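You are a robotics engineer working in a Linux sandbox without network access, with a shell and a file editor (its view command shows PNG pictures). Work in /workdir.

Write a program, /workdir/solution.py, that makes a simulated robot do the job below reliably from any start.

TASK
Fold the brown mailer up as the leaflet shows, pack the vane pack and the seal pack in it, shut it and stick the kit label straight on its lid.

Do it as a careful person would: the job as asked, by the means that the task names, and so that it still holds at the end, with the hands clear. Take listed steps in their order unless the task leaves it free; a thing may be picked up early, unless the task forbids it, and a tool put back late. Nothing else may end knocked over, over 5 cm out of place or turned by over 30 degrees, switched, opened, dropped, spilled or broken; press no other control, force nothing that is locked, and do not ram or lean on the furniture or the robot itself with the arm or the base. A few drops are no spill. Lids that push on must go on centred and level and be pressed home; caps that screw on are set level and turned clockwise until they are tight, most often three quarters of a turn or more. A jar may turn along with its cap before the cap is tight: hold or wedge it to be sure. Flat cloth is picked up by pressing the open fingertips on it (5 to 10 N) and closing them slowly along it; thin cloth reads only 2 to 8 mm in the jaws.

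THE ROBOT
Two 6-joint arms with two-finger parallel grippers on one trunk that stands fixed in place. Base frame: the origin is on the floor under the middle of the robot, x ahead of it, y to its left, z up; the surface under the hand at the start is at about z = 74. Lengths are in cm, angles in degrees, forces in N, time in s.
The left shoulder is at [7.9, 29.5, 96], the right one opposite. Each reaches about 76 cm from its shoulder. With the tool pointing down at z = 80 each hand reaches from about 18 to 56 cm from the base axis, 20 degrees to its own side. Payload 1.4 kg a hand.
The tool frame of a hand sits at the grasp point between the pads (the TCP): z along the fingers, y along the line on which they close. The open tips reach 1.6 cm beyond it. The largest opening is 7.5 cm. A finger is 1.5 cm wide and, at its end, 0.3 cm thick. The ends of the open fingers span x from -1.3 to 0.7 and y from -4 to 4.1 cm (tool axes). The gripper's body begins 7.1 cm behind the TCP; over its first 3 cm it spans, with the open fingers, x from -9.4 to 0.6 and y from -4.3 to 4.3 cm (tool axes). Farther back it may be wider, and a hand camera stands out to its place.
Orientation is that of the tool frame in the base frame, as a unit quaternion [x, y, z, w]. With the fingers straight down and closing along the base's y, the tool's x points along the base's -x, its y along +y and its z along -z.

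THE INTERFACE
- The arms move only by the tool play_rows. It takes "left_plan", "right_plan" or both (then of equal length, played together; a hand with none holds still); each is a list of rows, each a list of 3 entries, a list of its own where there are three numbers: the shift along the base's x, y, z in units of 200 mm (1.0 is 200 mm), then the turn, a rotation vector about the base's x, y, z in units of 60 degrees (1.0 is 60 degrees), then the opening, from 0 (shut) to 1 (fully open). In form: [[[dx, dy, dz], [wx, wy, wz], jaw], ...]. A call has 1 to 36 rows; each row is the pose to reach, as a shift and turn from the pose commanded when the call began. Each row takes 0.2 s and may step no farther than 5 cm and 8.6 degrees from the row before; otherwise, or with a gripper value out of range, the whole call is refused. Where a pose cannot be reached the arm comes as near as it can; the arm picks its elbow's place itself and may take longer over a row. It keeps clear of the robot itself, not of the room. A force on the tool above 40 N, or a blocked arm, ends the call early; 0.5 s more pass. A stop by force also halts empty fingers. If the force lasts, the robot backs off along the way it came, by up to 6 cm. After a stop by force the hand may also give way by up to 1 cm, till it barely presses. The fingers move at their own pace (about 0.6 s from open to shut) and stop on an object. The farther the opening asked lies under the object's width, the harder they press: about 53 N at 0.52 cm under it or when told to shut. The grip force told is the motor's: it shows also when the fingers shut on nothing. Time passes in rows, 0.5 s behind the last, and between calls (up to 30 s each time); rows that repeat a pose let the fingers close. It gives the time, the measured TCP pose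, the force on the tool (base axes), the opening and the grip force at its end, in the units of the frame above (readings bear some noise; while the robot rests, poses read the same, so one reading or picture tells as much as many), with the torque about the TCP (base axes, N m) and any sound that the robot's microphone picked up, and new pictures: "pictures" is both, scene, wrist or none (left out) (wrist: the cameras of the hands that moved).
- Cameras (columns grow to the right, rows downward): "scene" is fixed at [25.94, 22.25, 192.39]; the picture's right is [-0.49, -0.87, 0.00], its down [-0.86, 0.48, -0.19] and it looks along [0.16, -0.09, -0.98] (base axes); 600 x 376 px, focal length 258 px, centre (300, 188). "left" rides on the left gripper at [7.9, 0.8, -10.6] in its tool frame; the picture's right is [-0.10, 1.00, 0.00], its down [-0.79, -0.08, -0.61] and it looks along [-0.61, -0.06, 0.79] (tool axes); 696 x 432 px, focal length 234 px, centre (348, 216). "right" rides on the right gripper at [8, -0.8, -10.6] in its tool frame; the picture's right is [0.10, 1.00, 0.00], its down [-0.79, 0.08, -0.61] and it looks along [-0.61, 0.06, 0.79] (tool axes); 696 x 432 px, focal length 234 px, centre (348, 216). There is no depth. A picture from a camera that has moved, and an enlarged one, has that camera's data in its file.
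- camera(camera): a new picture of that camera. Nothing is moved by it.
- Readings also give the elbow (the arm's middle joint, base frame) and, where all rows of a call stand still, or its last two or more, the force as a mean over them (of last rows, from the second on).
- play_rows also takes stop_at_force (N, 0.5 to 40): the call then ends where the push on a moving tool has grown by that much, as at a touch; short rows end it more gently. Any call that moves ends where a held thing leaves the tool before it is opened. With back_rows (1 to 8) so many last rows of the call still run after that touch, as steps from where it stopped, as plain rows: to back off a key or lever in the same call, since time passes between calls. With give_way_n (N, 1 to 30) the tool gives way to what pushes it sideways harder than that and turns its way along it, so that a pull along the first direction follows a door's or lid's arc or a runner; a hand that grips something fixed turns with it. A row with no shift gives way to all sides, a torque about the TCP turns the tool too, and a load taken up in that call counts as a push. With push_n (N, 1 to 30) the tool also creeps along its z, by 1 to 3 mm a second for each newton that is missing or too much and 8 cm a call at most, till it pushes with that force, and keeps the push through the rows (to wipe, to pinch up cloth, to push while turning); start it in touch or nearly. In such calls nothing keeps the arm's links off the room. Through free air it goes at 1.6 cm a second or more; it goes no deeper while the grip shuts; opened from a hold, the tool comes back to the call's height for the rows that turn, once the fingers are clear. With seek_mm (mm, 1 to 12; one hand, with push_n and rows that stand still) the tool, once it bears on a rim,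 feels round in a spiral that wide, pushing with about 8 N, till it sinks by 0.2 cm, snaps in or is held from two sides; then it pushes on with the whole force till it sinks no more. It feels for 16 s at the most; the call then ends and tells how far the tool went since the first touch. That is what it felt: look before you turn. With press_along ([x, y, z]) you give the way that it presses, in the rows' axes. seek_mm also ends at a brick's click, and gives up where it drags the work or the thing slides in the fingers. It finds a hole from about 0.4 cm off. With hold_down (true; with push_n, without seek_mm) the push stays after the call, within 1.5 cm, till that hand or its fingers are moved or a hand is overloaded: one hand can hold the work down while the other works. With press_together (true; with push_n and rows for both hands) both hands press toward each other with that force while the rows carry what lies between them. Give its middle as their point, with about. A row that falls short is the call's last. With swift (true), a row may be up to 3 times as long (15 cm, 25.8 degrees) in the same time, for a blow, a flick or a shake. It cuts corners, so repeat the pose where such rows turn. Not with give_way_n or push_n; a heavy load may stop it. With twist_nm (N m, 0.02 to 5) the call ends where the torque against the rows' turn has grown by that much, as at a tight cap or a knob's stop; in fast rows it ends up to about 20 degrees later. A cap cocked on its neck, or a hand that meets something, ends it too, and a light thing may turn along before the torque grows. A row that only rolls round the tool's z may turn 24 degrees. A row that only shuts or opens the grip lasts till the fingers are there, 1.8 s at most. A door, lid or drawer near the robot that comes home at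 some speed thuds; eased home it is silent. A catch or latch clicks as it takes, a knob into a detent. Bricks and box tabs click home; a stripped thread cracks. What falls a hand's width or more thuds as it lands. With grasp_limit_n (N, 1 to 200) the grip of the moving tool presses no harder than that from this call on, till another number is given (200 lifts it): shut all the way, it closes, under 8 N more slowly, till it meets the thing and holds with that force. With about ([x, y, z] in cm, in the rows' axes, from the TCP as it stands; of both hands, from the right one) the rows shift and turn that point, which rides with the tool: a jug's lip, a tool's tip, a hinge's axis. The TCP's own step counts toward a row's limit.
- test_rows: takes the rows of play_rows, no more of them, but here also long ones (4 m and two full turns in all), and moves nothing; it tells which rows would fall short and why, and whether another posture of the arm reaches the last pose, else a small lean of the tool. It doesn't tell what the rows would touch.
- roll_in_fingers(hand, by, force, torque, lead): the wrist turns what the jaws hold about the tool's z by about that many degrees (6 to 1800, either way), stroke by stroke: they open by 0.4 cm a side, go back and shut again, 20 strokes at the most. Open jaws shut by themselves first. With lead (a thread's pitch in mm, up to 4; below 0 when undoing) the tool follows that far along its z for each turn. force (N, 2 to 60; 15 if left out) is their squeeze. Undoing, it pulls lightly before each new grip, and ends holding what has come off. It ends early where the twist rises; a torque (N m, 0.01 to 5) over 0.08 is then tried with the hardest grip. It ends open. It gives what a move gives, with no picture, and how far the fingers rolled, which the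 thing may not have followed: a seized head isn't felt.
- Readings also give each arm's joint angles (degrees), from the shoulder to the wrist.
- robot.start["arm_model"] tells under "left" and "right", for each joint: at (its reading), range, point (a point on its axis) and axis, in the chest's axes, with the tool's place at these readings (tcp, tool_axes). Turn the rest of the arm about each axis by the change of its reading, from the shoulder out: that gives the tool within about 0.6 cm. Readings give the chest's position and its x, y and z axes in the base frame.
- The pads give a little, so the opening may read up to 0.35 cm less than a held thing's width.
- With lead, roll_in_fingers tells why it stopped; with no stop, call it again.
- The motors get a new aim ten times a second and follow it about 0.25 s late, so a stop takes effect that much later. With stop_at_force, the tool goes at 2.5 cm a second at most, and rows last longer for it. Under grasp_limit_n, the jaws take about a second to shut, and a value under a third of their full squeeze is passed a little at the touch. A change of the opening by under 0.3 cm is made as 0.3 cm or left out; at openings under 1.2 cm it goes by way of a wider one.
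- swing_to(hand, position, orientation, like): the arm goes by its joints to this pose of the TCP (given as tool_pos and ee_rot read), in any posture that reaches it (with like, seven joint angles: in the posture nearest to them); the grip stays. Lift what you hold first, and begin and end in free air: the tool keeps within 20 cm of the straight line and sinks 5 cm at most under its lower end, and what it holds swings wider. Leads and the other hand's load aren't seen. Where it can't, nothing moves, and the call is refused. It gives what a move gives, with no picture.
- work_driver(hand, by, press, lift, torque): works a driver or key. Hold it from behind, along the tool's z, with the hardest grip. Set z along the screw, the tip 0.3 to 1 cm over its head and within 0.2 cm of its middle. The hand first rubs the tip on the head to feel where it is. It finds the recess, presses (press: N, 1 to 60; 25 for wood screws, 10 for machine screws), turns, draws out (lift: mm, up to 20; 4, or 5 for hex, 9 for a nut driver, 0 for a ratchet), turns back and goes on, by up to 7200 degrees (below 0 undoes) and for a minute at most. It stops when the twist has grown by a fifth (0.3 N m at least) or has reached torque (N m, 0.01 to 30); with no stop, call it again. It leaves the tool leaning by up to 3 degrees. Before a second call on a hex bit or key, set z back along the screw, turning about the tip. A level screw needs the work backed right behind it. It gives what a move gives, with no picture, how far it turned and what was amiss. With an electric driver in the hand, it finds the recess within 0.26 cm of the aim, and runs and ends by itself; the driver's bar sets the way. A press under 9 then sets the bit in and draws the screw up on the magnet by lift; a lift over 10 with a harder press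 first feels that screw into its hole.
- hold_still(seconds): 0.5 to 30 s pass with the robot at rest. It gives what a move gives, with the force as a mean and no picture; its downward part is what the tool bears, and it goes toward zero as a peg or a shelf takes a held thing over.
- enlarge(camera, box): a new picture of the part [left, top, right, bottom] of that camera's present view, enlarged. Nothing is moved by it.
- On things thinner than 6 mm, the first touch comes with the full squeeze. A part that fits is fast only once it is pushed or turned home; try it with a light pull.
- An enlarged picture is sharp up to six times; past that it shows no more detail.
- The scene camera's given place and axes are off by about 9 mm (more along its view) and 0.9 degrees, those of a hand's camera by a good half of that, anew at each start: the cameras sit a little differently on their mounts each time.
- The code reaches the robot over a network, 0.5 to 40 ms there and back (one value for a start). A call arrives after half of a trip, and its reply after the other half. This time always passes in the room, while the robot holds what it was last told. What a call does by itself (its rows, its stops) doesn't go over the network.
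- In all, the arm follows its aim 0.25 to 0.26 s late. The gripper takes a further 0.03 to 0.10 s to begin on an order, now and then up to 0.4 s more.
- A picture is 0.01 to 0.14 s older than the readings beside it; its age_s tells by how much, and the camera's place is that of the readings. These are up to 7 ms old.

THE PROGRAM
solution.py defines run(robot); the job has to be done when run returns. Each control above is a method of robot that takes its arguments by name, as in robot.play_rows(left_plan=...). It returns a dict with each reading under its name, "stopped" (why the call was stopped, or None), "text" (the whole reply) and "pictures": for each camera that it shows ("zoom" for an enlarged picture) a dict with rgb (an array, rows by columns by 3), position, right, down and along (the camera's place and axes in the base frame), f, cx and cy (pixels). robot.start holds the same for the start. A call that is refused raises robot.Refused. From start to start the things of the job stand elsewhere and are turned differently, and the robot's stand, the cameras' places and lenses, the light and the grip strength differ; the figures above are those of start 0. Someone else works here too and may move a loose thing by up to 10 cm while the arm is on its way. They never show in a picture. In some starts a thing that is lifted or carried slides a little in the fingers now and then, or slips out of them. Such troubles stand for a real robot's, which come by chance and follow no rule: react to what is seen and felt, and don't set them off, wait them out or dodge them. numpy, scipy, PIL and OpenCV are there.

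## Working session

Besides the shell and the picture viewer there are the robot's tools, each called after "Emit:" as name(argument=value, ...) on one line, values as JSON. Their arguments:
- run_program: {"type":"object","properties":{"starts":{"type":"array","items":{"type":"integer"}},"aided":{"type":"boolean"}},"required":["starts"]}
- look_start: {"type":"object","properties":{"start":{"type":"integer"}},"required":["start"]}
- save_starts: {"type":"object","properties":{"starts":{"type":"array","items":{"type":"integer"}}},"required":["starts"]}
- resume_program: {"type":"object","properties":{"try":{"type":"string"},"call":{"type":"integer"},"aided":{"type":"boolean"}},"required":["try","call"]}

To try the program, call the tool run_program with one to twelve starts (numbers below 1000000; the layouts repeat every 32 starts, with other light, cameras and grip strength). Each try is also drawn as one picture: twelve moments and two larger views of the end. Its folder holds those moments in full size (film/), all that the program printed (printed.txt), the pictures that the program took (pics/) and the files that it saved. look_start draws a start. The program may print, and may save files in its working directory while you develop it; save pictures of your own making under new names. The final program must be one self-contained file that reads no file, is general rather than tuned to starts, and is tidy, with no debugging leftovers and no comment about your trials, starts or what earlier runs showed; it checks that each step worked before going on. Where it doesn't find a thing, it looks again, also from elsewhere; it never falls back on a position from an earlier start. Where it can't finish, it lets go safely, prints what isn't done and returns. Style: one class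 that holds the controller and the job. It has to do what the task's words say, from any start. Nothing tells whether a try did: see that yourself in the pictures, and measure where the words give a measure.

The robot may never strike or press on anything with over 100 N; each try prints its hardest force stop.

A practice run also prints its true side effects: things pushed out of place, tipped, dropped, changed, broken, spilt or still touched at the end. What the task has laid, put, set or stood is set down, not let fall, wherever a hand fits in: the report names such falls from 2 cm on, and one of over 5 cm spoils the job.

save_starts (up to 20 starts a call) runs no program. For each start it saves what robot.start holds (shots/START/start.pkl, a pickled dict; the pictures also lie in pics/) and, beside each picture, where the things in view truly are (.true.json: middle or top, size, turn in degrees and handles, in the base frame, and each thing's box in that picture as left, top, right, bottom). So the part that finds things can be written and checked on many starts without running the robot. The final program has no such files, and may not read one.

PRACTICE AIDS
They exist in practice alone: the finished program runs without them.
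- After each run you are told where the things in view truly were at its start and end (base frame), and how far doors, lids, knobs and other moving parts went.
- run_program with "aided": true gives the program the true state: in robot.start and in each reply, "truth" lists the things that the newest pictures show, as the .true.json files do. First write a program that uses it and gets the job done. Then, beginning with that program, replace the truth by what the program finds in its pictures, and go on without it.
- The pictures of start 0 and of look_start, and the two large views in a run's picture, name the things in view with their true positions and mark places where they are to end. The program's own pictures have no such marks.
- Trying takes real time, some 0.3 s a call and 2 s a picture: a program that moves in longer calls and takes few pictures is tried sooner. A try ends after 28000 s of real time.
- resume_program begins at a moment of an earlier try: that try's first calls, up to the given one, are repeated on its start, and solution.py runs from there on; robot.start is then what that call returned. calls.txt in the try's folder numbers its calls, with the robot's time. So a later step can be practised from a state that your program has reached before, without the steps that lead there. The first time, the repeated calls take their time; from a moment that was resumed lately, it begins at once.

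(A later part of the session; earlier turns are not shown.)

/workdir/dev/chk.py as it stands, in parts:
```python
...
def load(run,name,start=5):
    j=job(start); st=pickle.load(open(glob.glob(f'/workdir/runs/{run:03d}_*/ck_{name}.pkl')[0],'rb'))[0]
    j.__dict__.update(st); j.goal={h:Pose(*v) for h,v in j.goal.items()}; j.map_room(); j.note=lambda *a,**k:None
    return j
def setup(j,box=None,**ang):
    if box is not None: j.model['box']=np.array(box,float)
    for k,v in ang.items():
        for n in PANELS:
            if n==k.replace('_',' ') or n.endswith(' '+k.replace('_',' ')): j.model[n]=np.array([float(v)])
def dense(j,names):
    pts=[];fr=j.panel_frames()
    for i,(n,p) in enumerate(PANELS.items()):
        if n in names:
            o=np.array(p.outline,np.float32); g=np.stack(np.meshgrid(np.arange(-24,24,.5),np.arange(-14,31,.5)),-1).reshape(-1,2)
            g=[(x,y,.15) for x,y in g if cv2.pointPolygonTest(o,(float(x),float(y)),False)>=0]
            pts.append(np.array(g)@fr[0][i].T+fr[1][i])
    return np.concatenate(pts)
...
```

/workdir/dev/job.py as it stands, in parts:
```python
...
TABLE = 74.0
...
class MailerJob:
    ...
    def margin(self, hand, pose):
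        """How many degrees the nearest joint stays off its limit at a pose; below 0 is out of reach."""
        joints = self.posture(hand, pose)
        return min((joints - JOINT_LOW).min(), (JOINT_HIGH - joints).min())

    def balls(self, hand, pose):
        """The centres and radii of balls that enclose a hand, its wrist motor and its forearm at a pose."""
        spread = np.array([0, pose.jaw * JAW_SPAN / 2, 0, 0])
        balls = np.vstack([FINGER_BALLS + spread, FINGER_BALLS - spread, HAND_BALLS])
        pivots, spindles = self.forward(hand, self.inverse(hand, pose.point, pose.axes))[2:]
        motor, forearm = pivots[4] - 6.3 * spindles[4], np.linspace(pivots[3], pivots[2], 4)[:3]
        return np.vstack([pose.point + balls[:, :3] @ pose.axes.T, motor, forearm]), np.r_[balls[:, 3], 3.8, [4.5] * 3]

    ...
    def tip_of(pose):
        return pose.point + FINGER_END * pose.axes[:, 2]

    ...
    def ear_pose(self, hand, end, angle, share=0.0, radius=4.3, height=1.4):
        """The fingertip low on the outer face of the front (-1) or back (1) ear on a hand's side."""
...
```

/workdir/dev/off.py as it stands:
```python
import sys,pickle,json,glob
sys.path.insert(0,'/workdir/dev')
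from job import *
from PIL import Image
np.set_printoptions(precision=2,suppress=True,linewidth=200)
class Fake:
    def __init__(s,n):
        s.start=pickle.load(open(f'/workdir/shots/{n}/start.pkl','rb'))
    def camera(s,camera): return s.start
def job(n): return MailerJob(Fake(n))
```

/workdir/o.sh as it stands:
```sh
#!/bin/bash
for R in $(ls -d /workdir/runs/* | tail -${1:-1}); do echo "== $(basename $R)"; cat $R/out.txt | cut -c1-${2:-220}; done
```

```bash
cd /workdir; ./o.sh 1 230 | sed 's/flap=12? //; s/rfe=-15?* rbe=-1[0-9]?* //'
```

```text
== 075_start5
place [ 41.  -4. -90.] 2.2870834875401123
432 #254 bear 157 front=90 back=84 lfe=172 lbe=-18 box [41.2, -3.8] -90.0 tilt 0 l [-5.52 -5.26  1.33] want [-5.77 -3.93  1.4 ] F [-1.41 -0.79  3.3 ] w 0.0
434 #257 bear 149 front=90 back=84 lfe=171 lbe=-18 box [41.2, -3.8] -90.0 tilt 0 l [-5.73 -5.07  1.37] want [-6.17 -3.35  1.4 ] F [-1.43 -3.59  3.2 ] w 0.0
438 #260 ear front=90 back=84? lfe=101 lbe=-18 box [41.2, -3.8] -90.0 tilt 0 l [-12.07  -2.62   1.38] want [-12.02  -2.58   1.4 ] F [ 1.31  1.39 -2.1 ] w 0.0
450 #265 bear 143 front=90 back=71 lfe=101 lbe=152 lw=55 box [41.5, -4.1] -92.0 tilt 0 l [-5.03  5.    3.61] want [-6.5  3.   1.4] F [1.32 2.59 0.9 ] w 0.0
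452 #268 bear 137 front=90 back=72 lfe=101 lbe=147 lw=55 box [41.5, -4.1] -92.0 tilt 0 l [-5.39  4.57  3.6 ] want [-6.83  2.71  1.4 ] F [ 0.39 -1.3  -2.1 ] w 0.0
458 #271 ear front=90 back=73 lfe=101 lbe=90 lw=42 li=1 box [41.3, -4.0] -91.0 tilt 0 l [-12.03   2.57   1.42] want [-12.02   2.58   1.4 ] F [ 0.07 -3.6   3.1 ] w 0.0
CHECKPOINT ears call 273 clock 464.1
473 #276 47 front=90 back=76? lfe=101 lbe=90 lw=42 lo=16 lt=13 li=12 box [41.3, -4.0] -91.0 tilt 0 l [-21.17  -0.13   6.24] want [-21.3   -0.     6.66] F [-1.89  0.82 -0.3 ] w 0.0
478 #279 105 front=90 back=76? lfe=101 lbe=90 lw=42 lo=16 lt=77 li=12 box [41.3, -4.0] -91.0 tilt 0 l [-14.44  -0.31   8.29] want [-14.     0.     8.58] F [-1.61 -1.59  0.7 ] w 0.0
481 #281 curled front=90 back=76 lfe=101? lbe=90 lw=42? lo=4 lt=39 box [41.3, -4.0] -91.0 tilt 0 l [-23.35   0.15   1.22] want [-23.17  -0.     1.25] F [ 3.35 -5.13  3.1 ] w 0.0
485 #283 raised front=90 back=72 lfe=101 lbe=90 lw=72 lo=82 lt=13 li=-4 box [41.5, -4.3] -92.0 tilt 0 l [-10.08  -0.18   4.63] want [-9.95 -0.    4.91] F [-6.02 -2.55  2.6 ] w 0.0
487 #285 opened front=91 back=72? lfe=110 lbe=95 lw=121 lo=91 lt=30 li=-2 box [41.6, -4.4] -93.0 tilt 1 l [-9.8  -0.19  6.2 ] want [-8.46 -0.    8.04] F [-7.4   0.47 -1.2 ] w 6.38
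491 #287 100 front=90 back=72 lfe=106 lbe=98 lw=60 lo=91 lt=48 li=47 box [41.6, -4.4] -92.0 tilt 0 l [-6.75 -0.23  6.25] want [-7.42  0.    5.92] F [-3.02 -2.47  3.2 ] w 5.19
493 #289 160 front=90 back=72 lfe=109 lbe=92 lw=60 lo=91 lt=20 li=106 box [41.6, -4.4] -93.0 tilt 0 l [-7.68  0.04  5.43] want [-8.65  0.    2.76] F [-0.92 -2.39 15.  ] w 3.01
495 #291 pinched front=90 back=72 lfe=101 lbe=90 lw=60 lo=90 lt=16 li=112 box [41.6, -4.4] -93.0 tilt 0 l [-8.05  0.09  5.36] want [-9.46  0.    2.3 ] F [-4.05 -5.76 20.  ] w 2.75
497 #293 rolled front=90 back=72? lfe=101 lbe=86 lw=60 lo=61 lt=34 li=67 box [41.3, -4.2] -91.0 tilt 0 l [-9.54 -2.94  8.69] want [-9.46 -2.96  8.64] F [ 0.5  0.1 -1.9] w 3.74
507 #300 side front=88? back=72? lfe=101? lbe=86? lw=60? lo=60? lt=30 li=59 box [41.4, -4.1] -91.0 tilt 0
[ 41.2   -4.2  -90.59]
CHECKPOINT left call 301 clock 507.7
real 178 cpu 4
```

```bash
cd /workdir; cat >> dev/chk.py <<'EOF'
def hand_pts(jaw=0):
    P=[]
    for d in np.arange(0,8.8,.7):
        for x in np.arange(0.7,-0.76-0.95*d,-.7):
            for s in(-1,1): P.append((x,s*(jaw*3.75+.3+.21*d),1.6-d))
    for d in (8.7,10.2,11.7):
        for x in np.linspace(-9.4,.6,11):
            for y in np.linspace(-4.6,4.6,9): P.append((x,y,1.6-d))
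    for d in (13,15,17):
        for x in np.linspace(-8,-.8,6):
            for y in (-3.5,0,3.5): P.append((x,y,1.6-d))
    return np.array(P)
HP=hand_pts()
def clear(j,h,p,tree):
    c,r=j.balls(h,p); Q=p.point+(HP if p.jaw==0 else hand_pts(p.jaw))@p.axes.T
    return min(tree.query(Q)[0].min(),(tree.query(c[8:])[0]-r[8:]).min()), min(Q[Q.shape[0]//3:,2].min()-TABLE,(c[8:,2]-r[8:]).min()-TABLE)
EOF
cat > /tmp/c.py <<'EOF'
import sys; sys.path.insert(0,'/workdir/dev')
from chk import *
import job as J
j=load(70,'front'); P=[]
for b in (75,84,93):
    setup(j,(40,0,-90),back=b); P.append(dense(j,['lid','left wing','right wing']))
tree=KDTree(np.concatenate(P))
def ev(E):
    J.EAR_POSES[1]=E; o=[]
    for a in range(-30,171,10):
        p=j.ear_pose('left',1,a); q=j.ear_pose('left',1,a+12); p=p._replace(point=p.point+j.tip_of(q)-j.tip_of(p))
        c,r=j.balls('left',p)
        o.append((*clear(j,'left',p,tree),j.margin('left',p),(c[:,0]+r).max()))
    return np.array(o)
for E in [J.EAR_POSES[1],((-20,60,100,150),(-10,-10,-10,0),(54,52,45,30),(-12,-25,-35,-45)),((-20,60,100,150),(0,0,0,20),(60,58,50,35),(-10,-24,-36,-42)),((-20,50,100,150),(0,-10,-20,-25),(56,52,42,30),(-10,-26,-36,-42))]:
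    o=ev(E); print(E); print(o[:,0].round(1)); print(o[:,1].round(1),o[:,2].min().round(),o[:,3].max().round())
EOF
python /tmp/c.py
```

```text
((-20, 45, 90, 150), (0, 0, 30, 80), (52, 52, 46, 36), (-13, -18, -24, -28))
[3.6 3.9 4.  4.1 4.1 3.9 3.6 3.3 2.6 1.4 0.3 0.3 0.1 0.1 0.2 0.1 0.2 0.3 0.7 0.1 0.1]
[2.9 2.9 2.8 2.8 2.8 2.7 2.7 2.7 2.8 2.7 2.1 1.5 1.1 0.9 0.9 1.  1.3 1.8 2.4 2.4 2.4] 37.0 58.0
((-20, 60, 100, 150), (-10, -10, -10, 0), (54, 52, 45, 30), (-12, -25, -35, -45))
[4.  4.2 4.4 4.5 4.6 4.5 4.4 4.1 3.8 3.4 2.8 2.2 1.4 0.7 0.7 0.7 0.7 0.4 0.3 0.1 0.1]
[2.5 2.5 2.5 2.5 2.4 2.4 2.3 2.3 2.2 2.2 2.3 2.4 2.4 2.4 2.1 1.7 1.4 1.  0.7 0.7 0.7] 29.0 59.0
((-20, 60, 100, 150), (0, 0, 0, 20), (60, 58, 50, 35), (-10, -24, -36, -42))
[4.9 5.2 5.3 5.4 5.3 5.1 4.8 4.5 4.1 3.7 3.  2.2 1.5 1.5 1.3 0.8 0.2 0.3 0.1 0.  0.2]
[ 1.6  1.6  1.6  1.6  1.6  1.5  1.5  1.5  1.4  1.4  1.5  1.2  0.9  0.6  0.3  0.1 -0.  -0.1 -0.2 -0.2 -0.2] 22.0 60.0
((-20, 50, 100, 150), (0, -10, -20, -25), (56, 52, 42, 30), (-10, -26, -36, -42))
[4.3 4.6 4.6 4.6 4.6 4.5 4.4 4.2 4.  3.5 3.  2.4 1.9 1.3 0.5 0.1 0.2 0.2 0.1 0.2 0.2]
[2.3 2.3 2.3 2.3 2.3 2.3 2.2 2.2 2.1 2.3 2.4 2.5 2.6 2.6 2.8 3.  3.2 3.3 3.4 3.4 3.4] 30.0 60.0
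```

```bash
cd /workdir && ls && ls src dev && wc -l src/*.py && cat src/a_head.py
```

```text
dev
dump.py
ed.py
geo.py
m.png
mk.py
mk.sh
mont.py
o.sh
pics
runs
shots
solution.py
src
start0
dev:
base.py
calib.py
calib2.py
calib3.py
chk.py
e1.py
e2.py
e3.py
e4.py
e5.py
e6.py
e7.py
fitsph.py
job.py
lay.py
off.py
rect0.png
t1.py
t2.py
t3.py
t4.py
t5.py
t6.py
t7.py
util.py
wrap.py
x1.py
x10.py
x11.py
x12.py
x13.py
x14.py
x15.py
x16.py
x17.py
x2.py
x3.py
x4.py
x5.py
x6.py
x7.py
x8.py
x9.py

src:
a_head.py
b_motion.py
c_vision.py
d_things.py
e_slide.py
f_packs.py
g_fold.py
harness.py
  148 src/a_head.py
  275 src/b_motion.py
  226 src/c_vision.py
  111 src/d_things.py
  185 src/e_slide.py
   73 src/f_packs.py
  284 src/g_fold.py
   67 src/harness.py
 1369 total
"""Fold a roll-end mailer, pack two packs in it, shut it and label it, with two soft arms.

Lengths are in cm, angles in degrees and forces in N. Box axes: x along the front wall, y from the
front wall toward the lid, z up, with the origin on the table under the middle of the bottom.
"""
from collections import namedtuple
from copy import deepcopy
from itertools import product

import cv2
import numpy as np
from scipy.ndimage import distance_transform_edt, map_coordinates, minimum_filter
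from scipy.sparse.csgraph import dijkstra
from scipy.spatial import KDTree
from scipy.spatial.transform import Rotation

TABLE = 74.0
CARD = 0.3
HANDS = ('left', 'right')
SIDE = {'left': 1, 'right': -1}
OTHER = {'left': 'right', 'right': 'left'}
DOWN = np.diag([-1.0, 1.0, -1.0])
UP = np.array([0.0, 0.0, 1.0])

PACKS = {'seal pack': (7.0, 5.2, 1.7), 'vane pack': (5.8, 4.6, 1.8)}
LABEL = (10.0, 7.6, 7.5)
FEEDER = (12.0, 11.8, 7.5)
ROOM_CORNER, ROOM_SIZE = np.array([0, -70, TABLE]), (90, 145, 40)

# The arm: links from the shoulder outward, joint limits, stiffness (N m / rad) and the lag by friction.
SHOULDER, UPPER_ARM, FOREARM = (2.0, 0, 0), (0, 0, 26.4), (-6.0, 0, 24.5)
WRIST, GRIPPER = (0, 0, 7.39), (4.39, 0, 16.63)
JOINT_LOW = np.array([-140, -88, 24, -88, -88, -118])
JOINT_HIGH = np.array([140, 118, 175, 88, 88, 118])
STIFFNESS = np.array([80.0, 80, 80, 12, 14, 10])
FRICTION = np.array([0.15, 0.33, 0.2, 0.28, 0.19, 0.21])
USUAL_POSTURE = np.array([0.0, 30, 100, 50, 0, 0])
JAW_SPAN = 7.5
FINGER_END = 1.6

# Balls (x, y, z, radius; tool axes) that enclose a finger and the rest of a hand.
FINGER_BALLS = np.array([(0, 0, 0.8, 0.8), (-1.2, 0, -2, 1.7), (-3, 0, -5, 2.7)])
HAND_BALLS = np.array([(-2.5, 0, -10, 4.3), (-6.5, 0, -10, 4.3), (8, 0, -10.6, 2.5), (3.5, 0, -12, 2),
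                       (-4.4, 0, -16.6, 5)])

# A place for a hand: TCP, tool axes, opening (0 to 1) and the force that the fingertip exerts.
Pose = namedtuple('Pose', 'point axes jaw force')

# A panel of the flat blank: the panel it hangs on, a point of its crease, the direction from the
# crease to its free edge, and its outline.
Panel = namedtuple('Panel', 'parent crease outward outline')


def blank_panels():
    """The panels of the mailer, each after the one that it hangs on."""
    def both(half):
        return half + [(-x, y) for x, y in half[::-1]]

    panels = {
        'bottom': Panel(None, None, None, both([(9.8, -6.15), (9.8, 6.15)])),
        'front': Panel('bottom', (0, -6.15), (0, -1),
                       both([(0.4, -11.6), (1.1, -12.65), (9.5, -12.65), (9.5, -6.15)])),
        'back': Panel('bottom', (0, 6.15), (0, 1), both([(9.5, 6.15), (9.5, 12.65)])),
        'lid': Panel('back', (0, 12.65), (0, 1), both([(8.7, 12.65), (8.7, 24.6)])),
        'flap': Panel('lid', (0, 24.6), (0, 1), both([(8.2, 24.6), (8.2, 28.2), (7.55, 29.75), (6.0, 30.4)])),
    }
    ear = [(9.5, 6.4), (14.85, 6.4), (15.25, 6.85), (15.25, 10.85), (12.7, 12.2), (9.5, 12.4)]
    wing = [(8.7, 12.85), (9.9, 13.25), (11.4, 14.05), (12.8, 15.6), (14.25, 17.85), (14.25, 21.9), (8.7, 23.9)]
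    for side, sign in SIDE.items():
        for name, parent, outline in (
                ('front ear', 'front', [(x, -y) for x, y in ear]),
                ('back ear', 'back', ear),
                ('wing', 'lid', wing),
                ('outer', 'bottom', [(9.8, -6.27), (16.32, -6.27), (16.32, 6.27), (9.8, 6.27)]),
                ('top', side + ' outer', [(16.32, -5.87), (17, -5.87), (17, 5.87), (16.32, 5.87)]),
                ('inner', side + ' top', [(17, -5.85), (23.3, -5.55), (23.3, 5.55), (17, 5.85)])):
            outline = [(-sign * x, y) for x, y in outline]
            panels[f'{side} {name}'] = Panel(parent, (outline[0][0], 0), (-sign, 0), outline)
    return panels


PANELS = blank_panels()

# Where a fingertip can take the card along (right half): near a panel's corner the table rubs least.
PRESS_SPOTS = ((7, -3.5), (7, 3.5), (7.8, -10.7), (7.8, 10.7), (7, 14.5), (12.4, -9), (12.4, 9), (14, -4), (14, 4))

# How the hand stands while it swings a front or a back ear: at the ear's angles, its roll, its lean outward and to the back.
EAR_POSES = {-1: ((0, 90, 150), (0, 0, 0), (50, 52, 54), (0, -3, 0)),
             1: ((-20, 45, 90, 150), (0, 0, 30, 80), (52, 52, 46, 36), (-13, -18, -24, -28))}


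def lineage(name):
    """A panel and all those between it and the bottom."""
    return [name] + lineage(PANELS[name].parent) if PANELS[name].parent else []


def turn(x=0.0, y=0.0, z=0.0):
    """The rotation matrix of a rotation vector."""
    return cv2.Rodrigues(np.radians([x, y, z], dtype=float))[0]


def turn_of(matrix):
    """The rotation vector of a rotation matrix."""
    return np.degrees(Rotation.from_matrix(matrix).as_rotvec())


def wrap(angle, period=360):
    return (angle + period / 2) % period - period / 2


def heading(vector):
    return np.degrees(np.arctan2(vector[1], vector[0]))


def polar(angle, length=1.0):
    return length * np.array([np.cos(np.radians(angle)), np.sin(np.radians(angle))])


def tool_axes(roll=0.0, lean=(0, 0)):
    """Fingers down and rolled about the vertical, then the hand's body leant toward (x, y)."""
    return turn(-lean[1], lean[0]) @ turn(z=roll) @ DOWN


class MailerJob:
    """The controller of the two arms, the vision, and the steps of the job."""

    def __init__(self, robot):
        self.robot = robot
        self.readings = robot.start
        chest = np.array(robot.start['chest position'], float)
        self.mount = {hand: chest + (6, 30 * SIDE[hand], 0) for hand in HANDS}
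        # What is estimated from pictures: the box's (x, y, yaw), each crease's angle, the scene camera's
        # error, and for each arm its joint offsets, base shift and camera error.
        self.model = {name: np.zeros(1) for name in PANELS}
        self.model.update(box=np.array([40.0, 0, 0]), scene=np.zeros(6), left=np.zeros(15), right=np.zeros(15))
        self.sent = {hand: self.read_pose(hand) for hand in HANDS}
        self.goal = {hand: Pose(*self.sent[hand], self.opening(hand) / JAW_SPAN, np.zeros(3)) for hand in HANDS}
        self.slack = {hand: np.zeros(6) for hand in HANDS}
        self.sag = {hand: np.zeros(6) for hand in HANDS}
        self.aim = {hand: self.inverse(hand, *self.sent[hand]) for hand in HANDS}
        self.edges = self.edge_samples()
        self.surface = self.surface_samples()
        self.things = {}
        self.backdrop = np.zeros(ROOM_SIZE[:2], bool)
        self.rehearsal = None
        self.table_tint = 1.0
        self.map_room()
```

```bash
cd /workdir && cat src/b_motion.py
```

```text
    # ------------------------------------------------------------------ kinematics

    def forward(self, hand, joints):
        """The TCP and tool axes of a posture, and a point and the axis of each joint."""
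        swivel = turn(z=joints[0])
        upper, fore, link = (swivel @ turn(y=pitch) for pitch in np.cumsum(joints[1:4]))
        shoulder = self.mount[hand] + swivel @ SHOULDER
        elbow = shoulder + upper @ UPPER_ARM
        wrist = elbow + fore @ FOREARM
        centre = wrist + link @ WRIST
        axes = link @ turn(x=joints[4]) @ turn(z=joints[5])
        pivots = np.array([self.mount[hand], shoulder, elbow, wrist, centre, centre])
        spindles = np.array([UP, swivel[:, 1], swivel[:, 1], swivel[:, 1], link[:, 0], axes[:, 2]])
        return centre + axes @ GRIPPER, axes, pivots, spindles

    def inverse(self, hand, point, axes):
        """The posture that puts the tool at a pose; the arm is stretched if that is too far."""
        centre = point - axes @ GRIPPER - self.mount[hand]
        swivel = heading(centre)
        local = turn(z=-swivel) @ axes
        pitch = heading((local[2, 2], local[0, 2])) % 360
        swing = -np.degrees(np.arcsin(np.clip(local[1, 2], -1, 1)))
        roll = heading((turn(y=pitch) @ turn(x=swing)).T @ local[:, 0])
        wrist = np.array([centre[2], np.hypot(*centre[:2]) - SHOULDER[0]]) - polar(pitch, WRIST[2])
        upper, fore = np.linalg.norm(UPPER_ARM), np.linalg.norm(FOREARM)
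        bend = np.degrees(np.arccos(np.clip((wrist @ wrist - upper ** 2 - fore ** 2) / (2 * upper * fore), -1, 1)))
        shoulder = heading(wrist) - heading(polar(bend, fore) + (upper, 0))
        elbow = bend - heading((FOREARM[2], FOREARM[0]))
        return np.array([swivel, shoulder, elbow, pitch - shoulder - elbow, swing, roll])

    def base_shift(self, hand):
        """The shift of an arm's base that goes with its estimated joint offsets."""
        offsets, shift = self.model[hand][:6], self.model[hand][6:9]
        return shift + self.forward(hand, USUAL_POSTURE)[0] - self.forward(hand, USUAL_POSTURE + offsets)[0]

    def true_pose(self, hand, point, axes):
        """Where the tool truly is when the motors read this pose."""
        point, axes = self.forward(hand, self.inverse(hand, point, axes) + self.model[hand][:6])[:2]
        return point + self.base_shift(hand), axes

    def posture(self, hand, pose):
        """The joint aims that put the tool truly at a pose while the fingertip exerts its force."""
        joints = self.inverse(hand, pose.point - self.base_shift(hand), pose.axes)
        point, axes, pivots, spindles = self.forward(hand, joints)
        torques = np.cross(spindles, point + FINGER_END * axes[:, 2] - pivots) @ pose.force / 100
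        return joints - self.model[hand][:6] + np.degrees(torques / STIFFNESS)

    def margin(self, hand, pose):
        """How many degrees the nearest joint stays off its limit at a pose; below 0 is out of reach."""
        joints = self.posture(hand, pose)
        return min((joints - JOINT_LOW).min(), (JOINT_HIGH - joints).min())

    def balls(self, hand, pose):
        """The centres and radii of balls that enclose a hand, its wrist motor and its forearm at a pose."""
        spread = np.array([0, pose.jaw * JAW_SPAN / 2, 0, 0])
        balls = np.vstack([FINGER_BALLS + spread, FINGER_BALLS - spread, HAND_BALLS])
        pivots, spindles = self.forward(hand, self.inverse(hand, pose.point, pose.axes))[2:]
        motor, forearm = pivots[4] - 6.3 * spindles[4], np.linspace(pivots[3], pivots[2], 4)[:3]
        return np.vstack([pose.point + balls[:, :3] @ pose.axes.T, motor, forearm]), np.r_[balls[:, 3], 3.8, [4.5] * 3]

    @staticmethod
    def gap(first, second):
        """The room between two sets of balls."""
        return (np.linalg.norm(first[0][:, None] - second[0], axis=2) - first[1][:, None] - second[1]).min()

    def ease(self, hand, pose, card=None):
        """How well a pose can be taken, in cm: the least of its joint margin / 3 and its room to other things.

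        `card` is a tree of points of the mailer that the hand has to keep clear of, too.
        """
        centres, radii = self.balls(hand, pose)
        room = self.room_at(centres)
        if card is not None:
            room = np.minimum(room, card.query(centres)[0])
        return min(self.margin(hand, pose) / 3, (room - radii).min())

    # ------------------------------------------------------------------ readings and poses

    def read_pose(self, hand):
        return (np.array(self.readings[hand + '_tool_pos'], float),
                Rotation.from_quat(self.readings[hand + '_ee_rot']).as_matrix())

    def opening(self, hand):
        return self.readings[hand + '_grip_width']

    def fingertip(self, hand):
        """The true place of the point midway between the ends of the fingers."""
        point, axes = self.true_pose(hand, *self.read_pose(hand))
        return point + FINGER_END * axes[:, 2]

    def box_frame(self):
        x, y, yaw = self.model['box']
        return np.array([x, y, TABLE]), turn(z=yaw)

    def in_box(self, point):
        origin, axes = self.box_frame()
        return (point - origin) @ axes

    @staticmethod
    def pose(tip, axes, jaw=0.0, force=(0, 0, 0), on=(0, 0)):
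        """The pose that brings the point `on` (tool x, y) at the fingers' end to `tip`."""
        return Pose(np.asarray(tip, float) - axes @ (*on, FINGER_END), axes, jaw, np.asarray(force, float))

    @staticmethod
    def tip_of(pose):
        return pose.point + FINGER_END * pose.axes[:, 2]

    def box_pose(self, tip, roll=0.0, lean=(0, 0), jaw=0.0, force=(0, 0, 0), on=(0, 0)):
        """A pose given in the box's axes."""
        origin, axes = self.box_frame()
        return self.pose(origin + axes @ tip, axes @ tool_axes(roll, lean), jaw, axes @ force, on)

    def carried(self, pose, box):
        """The pose that lies as this one does to the box, once the box is at (x, y, yaw)."""
        origin, axes = self.box_frame()
        spin = turn(z=box[2]) @ axes.T
        return Pose((*box[:2], TABLE) + spin @ (pose.point - origin), spin @ pose.axes, pose.jaw, spin @ pose.force)

    @staticmethod
    def shifted(pose, shift):
        """The pose moved by a shift, and exerting no force."""
        return pose._replace(point=pose.point + shift, force=np.zeros(3))

    # ------------------------------------------------------------------ motion

    def move(self, step=3.0, dwell=0, **paths):
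        """Lead one or both hands along straight lines through lists of poses, `step` cm a row at most."""
        paths = {hand: [path] if isinstance(path, Pose) else path for hand, path in paths.items()}
        if self.rehearsal is not None:
            self.rehearsal += [(hand, pose) for hand, path in paths.items() for pose in path]
            self.goal.update({hand: path[-1] for hand, path in paths.items()})
            return
        rows = {hand: [self.goal[hand]] for hand in paths}
        for index in range(max(map(len, paths.values()))):
            legs = {hand: (rows[hand][-1], path[min(index, len(path) - 1)]) for hand, path in paths.items()}
            swings = {hand: turn_of(end.axes @ start.axes.T) for hand, (start, end) in legs.items()}
            count = max(max(np.linalg.norm(end.point - start.point) / step,
                            np.linalg.norm(swings[hand]) / min(7.0, 3 + 3 * step),
                            np.linalg.norm(end.force - start.force) / (3 + 4 * step),
                            1) for hand, (start, end) in legs.items())
            for share in np.linspace(0, 1, int(np.ceil(count - 1e-6)) + 1)[1:]:
                for hand, (start, end) in legs.items():
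                    rows[hand].append(Pose(start.point + share * (end.point - start.point),
                                           turn(*share * swings[hand]) @ start.axes,
                                           start.jaw + share * (end.jaw - start.jaw),
                                           start.force + share * (end.force - start.force)))
        self.play({hand: poses[1:] + poses[-1:] * dwell for hand, poses in rows.items()})

    def play(self, rows):
        """Send true poses to the motors, in as many calls as they need."""
        if min(self.margin(hand, pose) for hand, poses in rows.items() for pose in poses[-1:]) < -4:
            raise RuntimeError('a pose is out of reach')
        aims = self.spaced({hand: [self.motor_aim(hand, pose) for pose in poses] for hand, poses in rows.items()})
        while any(aims.values()):
            plans = {hand: [[((point - self.sent[hand][0]) / 20).tolist(),
                             (turn_of(axes @ self.sent[hand][1].T) / 60).tolist(), float(np.clip(jaw, 0, 1))]
                            for point, axes, jaw in aims[hand][:36]] for hand in aims}
            count = min(next((index for index, row in enumerate(plan) if np.linalg.norm(row[1]) > 2.7), len(plan))
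                        for plan in plans.values())
            self.readings = self.robot.play_rows(**{hand + '_plan': plan[:count] for hand, plan in plans.items()})
            if self.readings['stopped'] or 'out of reach' in self.readings['text']:
                self.stand_where_stopped()
                raise RuntimeError(f'a move was cut short ({self.readings["stopped"] or "out of reach"})')
            for hand in aims:
                self.sent[hand] = aims[hand][count - 1][:2]
                aims[hand] = aims[hand][count:]
        self.goal.update({hand: poses[-1] for hand, poses in rows.items()})

    def motor_aim(self, hand, pose):
        """What to command next for a pose: each joint is led by its friction, in the way that it moves."""
        joints = self.posture(hand, pose) + self.sag[hand]
        self.slack[hand] = np.clip(self.slack[hand] + 2 * (joints - self.aim[hand]), -FRICTION, FRICTION)
        self.aim[hand] = joints
        return *self.forward(hand, np.clip(joints + self.slack[hand], JOINT_LOW, JOINT_HIGH))[:2], pose.jaw

    def trim(self, *hands):
        """In free air, make up for what the joints' readings still lack."""
        self.wait(0.5)
        for hand in hands:
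            lack = self.posture(hand, self.goal[hand]) - self.inverse(hand, *self.read_pose(hand))
            self.sag[hand] = np.clip(self.sag[hand] + lack, -1, 1)
        self.move(dwell=1, **{hand: self.goal[hand] for hand in hands})

    def spaced(self, aims):
        """The same aims, with rows put in wherever one would step too far."""
        rows = {hand: [(*self.sent[hand], self.goal[hand].jaw)] for hand in aims}
        for ends in zip(*aims.values()):
            legs = [(rows[hand][-1], end, turn_of(end[1] @ rows[hand][-1][1].T)) for hand, end in zip(aims, ends)]
            count = 1 + int(max(max(np.linalg.norm(end[0] - start[0]) / 4.8, np.linalg.norm(swing) / 8.3)
                                for start, end, swing in legs))
            for share in np.arange(1, count + 1) / count:
                for hand, (start, end, swing) in zip(aims, legs):
                    rows[hand].append((start[0] + share * (end[0] - start[0]),
                                       turn(*share * swing) @ start[1], end[2]))
        return {hand: poses[1:] for hand, poses in rows.items()}

    def wait(self, seconds):
        if self.rehearsal is None:
            self.readings = self.robot.hold_still(seconds=seconds)

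    def stand_where_stopped(self):
        """After a stop the robot takes the measured poses as the commanded ones; so does the program."""
        for hand in HANDS:
            self.sent[hand] = self.read_pose(hand)
            self.goal[hand] = Pose(*self.true_pose(hand, *self.sent[hand]), self.goal[hand].jaw, np.zeros(3))

    def route(self, hand, start, end, other, load=0.0):
        """The cost and the poses of the best way through free air; `other` is the other hand's balls.

        The way runs by the joints between places over or behind its two ends. `load` is the radius of a held thing.
        """
        def retreats(pose):
            shifts = [UP * height for height in (4, 10, 18, 27)] + [-pose.axes[:, 2] * way for way in (6, 14)]
            return [self.shifted(pose, shift) for shift in shifts]

        card = KDTree(self.card_points())
        stops = [start, end, self.home(hand)] + retreats(start) + retreats(end)
        postures = [np.clip(self.inverse(hand, *stop[:2]), JOINT_LOW + 3, JOINT_HIGH - 3) for stop in stops]

        def leg(first, last):
            count = 1 + int(max(np.linalg.norm(stops[last].point - stops[first].point) / 3.5,
                                np.abs(postures[last] - postures[first]).max() / 12))
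            jaw = max(start.jaw, end.jaw) if first and last != 1 else stops[int(first > 0)].jaw
            return [Pose(*self.forward(hand, joints)[:2], jaw, np.zeros(3))
                    for joints in np.linspace(postures[first], postures[last], count + 1)[1:]]

        def toll(pose):
            centres, radii = self.balls(hand, pose)
            centres, radii = np.vstack([centres, pose.point]), np.r_[radii, load]
            room = np.minimum.reduce([self.room_at(centres), card.query(centres)[0], centres[:, 2] - TABLE + 1.5])
            return 1 + max(3 - min((room - radii).min(), self.gap((centres, radii), other) - 3), 0) ** 3

        costs = np.array([[np.linalg.norm(last.point - first.point) / 4 + 1 for last in stops] for first in stops])
        legs = {}
        while True:
            lengths, before = dijkstra(costs, indices=0, return_predecessors=True)
            way = [1]
            while way[0]:
                way.insert(0, before[way[0]])
            pairs = list(zip(way, way[1:]))
            if all(pair in legs for pair in pairs):
                return lengths[1], [pose for pair in pairs for pose in legs[pair]][:-1] + [end]
            for pair in set(pairs) - set(legs):
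                legs[pair] = leg(*pair)
                costs[pair] = 1 + sum(map(toll, legs[pair]))

    def travel(self, load=0.0, **ends):
        """Bring one or both hands to poses in free air, clear of each other and of all things."""
        if self.rehearsal is not None:
            self.move(**ends)
            return
        options = []
        for order in dict.fromkeys((tuple(ends), tuple(ends)[::-1])):
            places, paths, total = dict(self.goal), {}, 0
            for hand in order:
                other = OTHER[hand]
                cost, paths[hand] = self.route(hand, places[hand], ends[hand], self.balls(other, places[other]), load)
                places[hand], total = ends[hand], total + cost
            options.append((total, paths))
        paths = min(options, key=lambda option: option[0])[1]
        self.sag.update({hand: np.zeros(6) for hand in ends})
        gaps = [self.gap(*(self.balls(hand, ([self.goal[hand]] + paths.get(hand, []))[:count + 1][-1]) for hand in HANDS))
                for count in range(1 + max(map(len, paths.values())))]
        if min(gaps) >= min(gaps[0], gaps[-1], 6):
            self.move(step=4.5, **paths)
        else:
            for hand, path in paths.items():
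                self.move(step=4.5, **{hand: path})

    def home(self, hand):
        """The pose in which a hand is out of the scene camera's view of the work."""
        return self.pose((27, 44 * SIDE[hand], TABLE + 24), DOWN, self.goal[hand].jaw)

    def park(self, *hands):
        self.travel(**{hand: self.home(hand) for hand in hands or HANDS})
```

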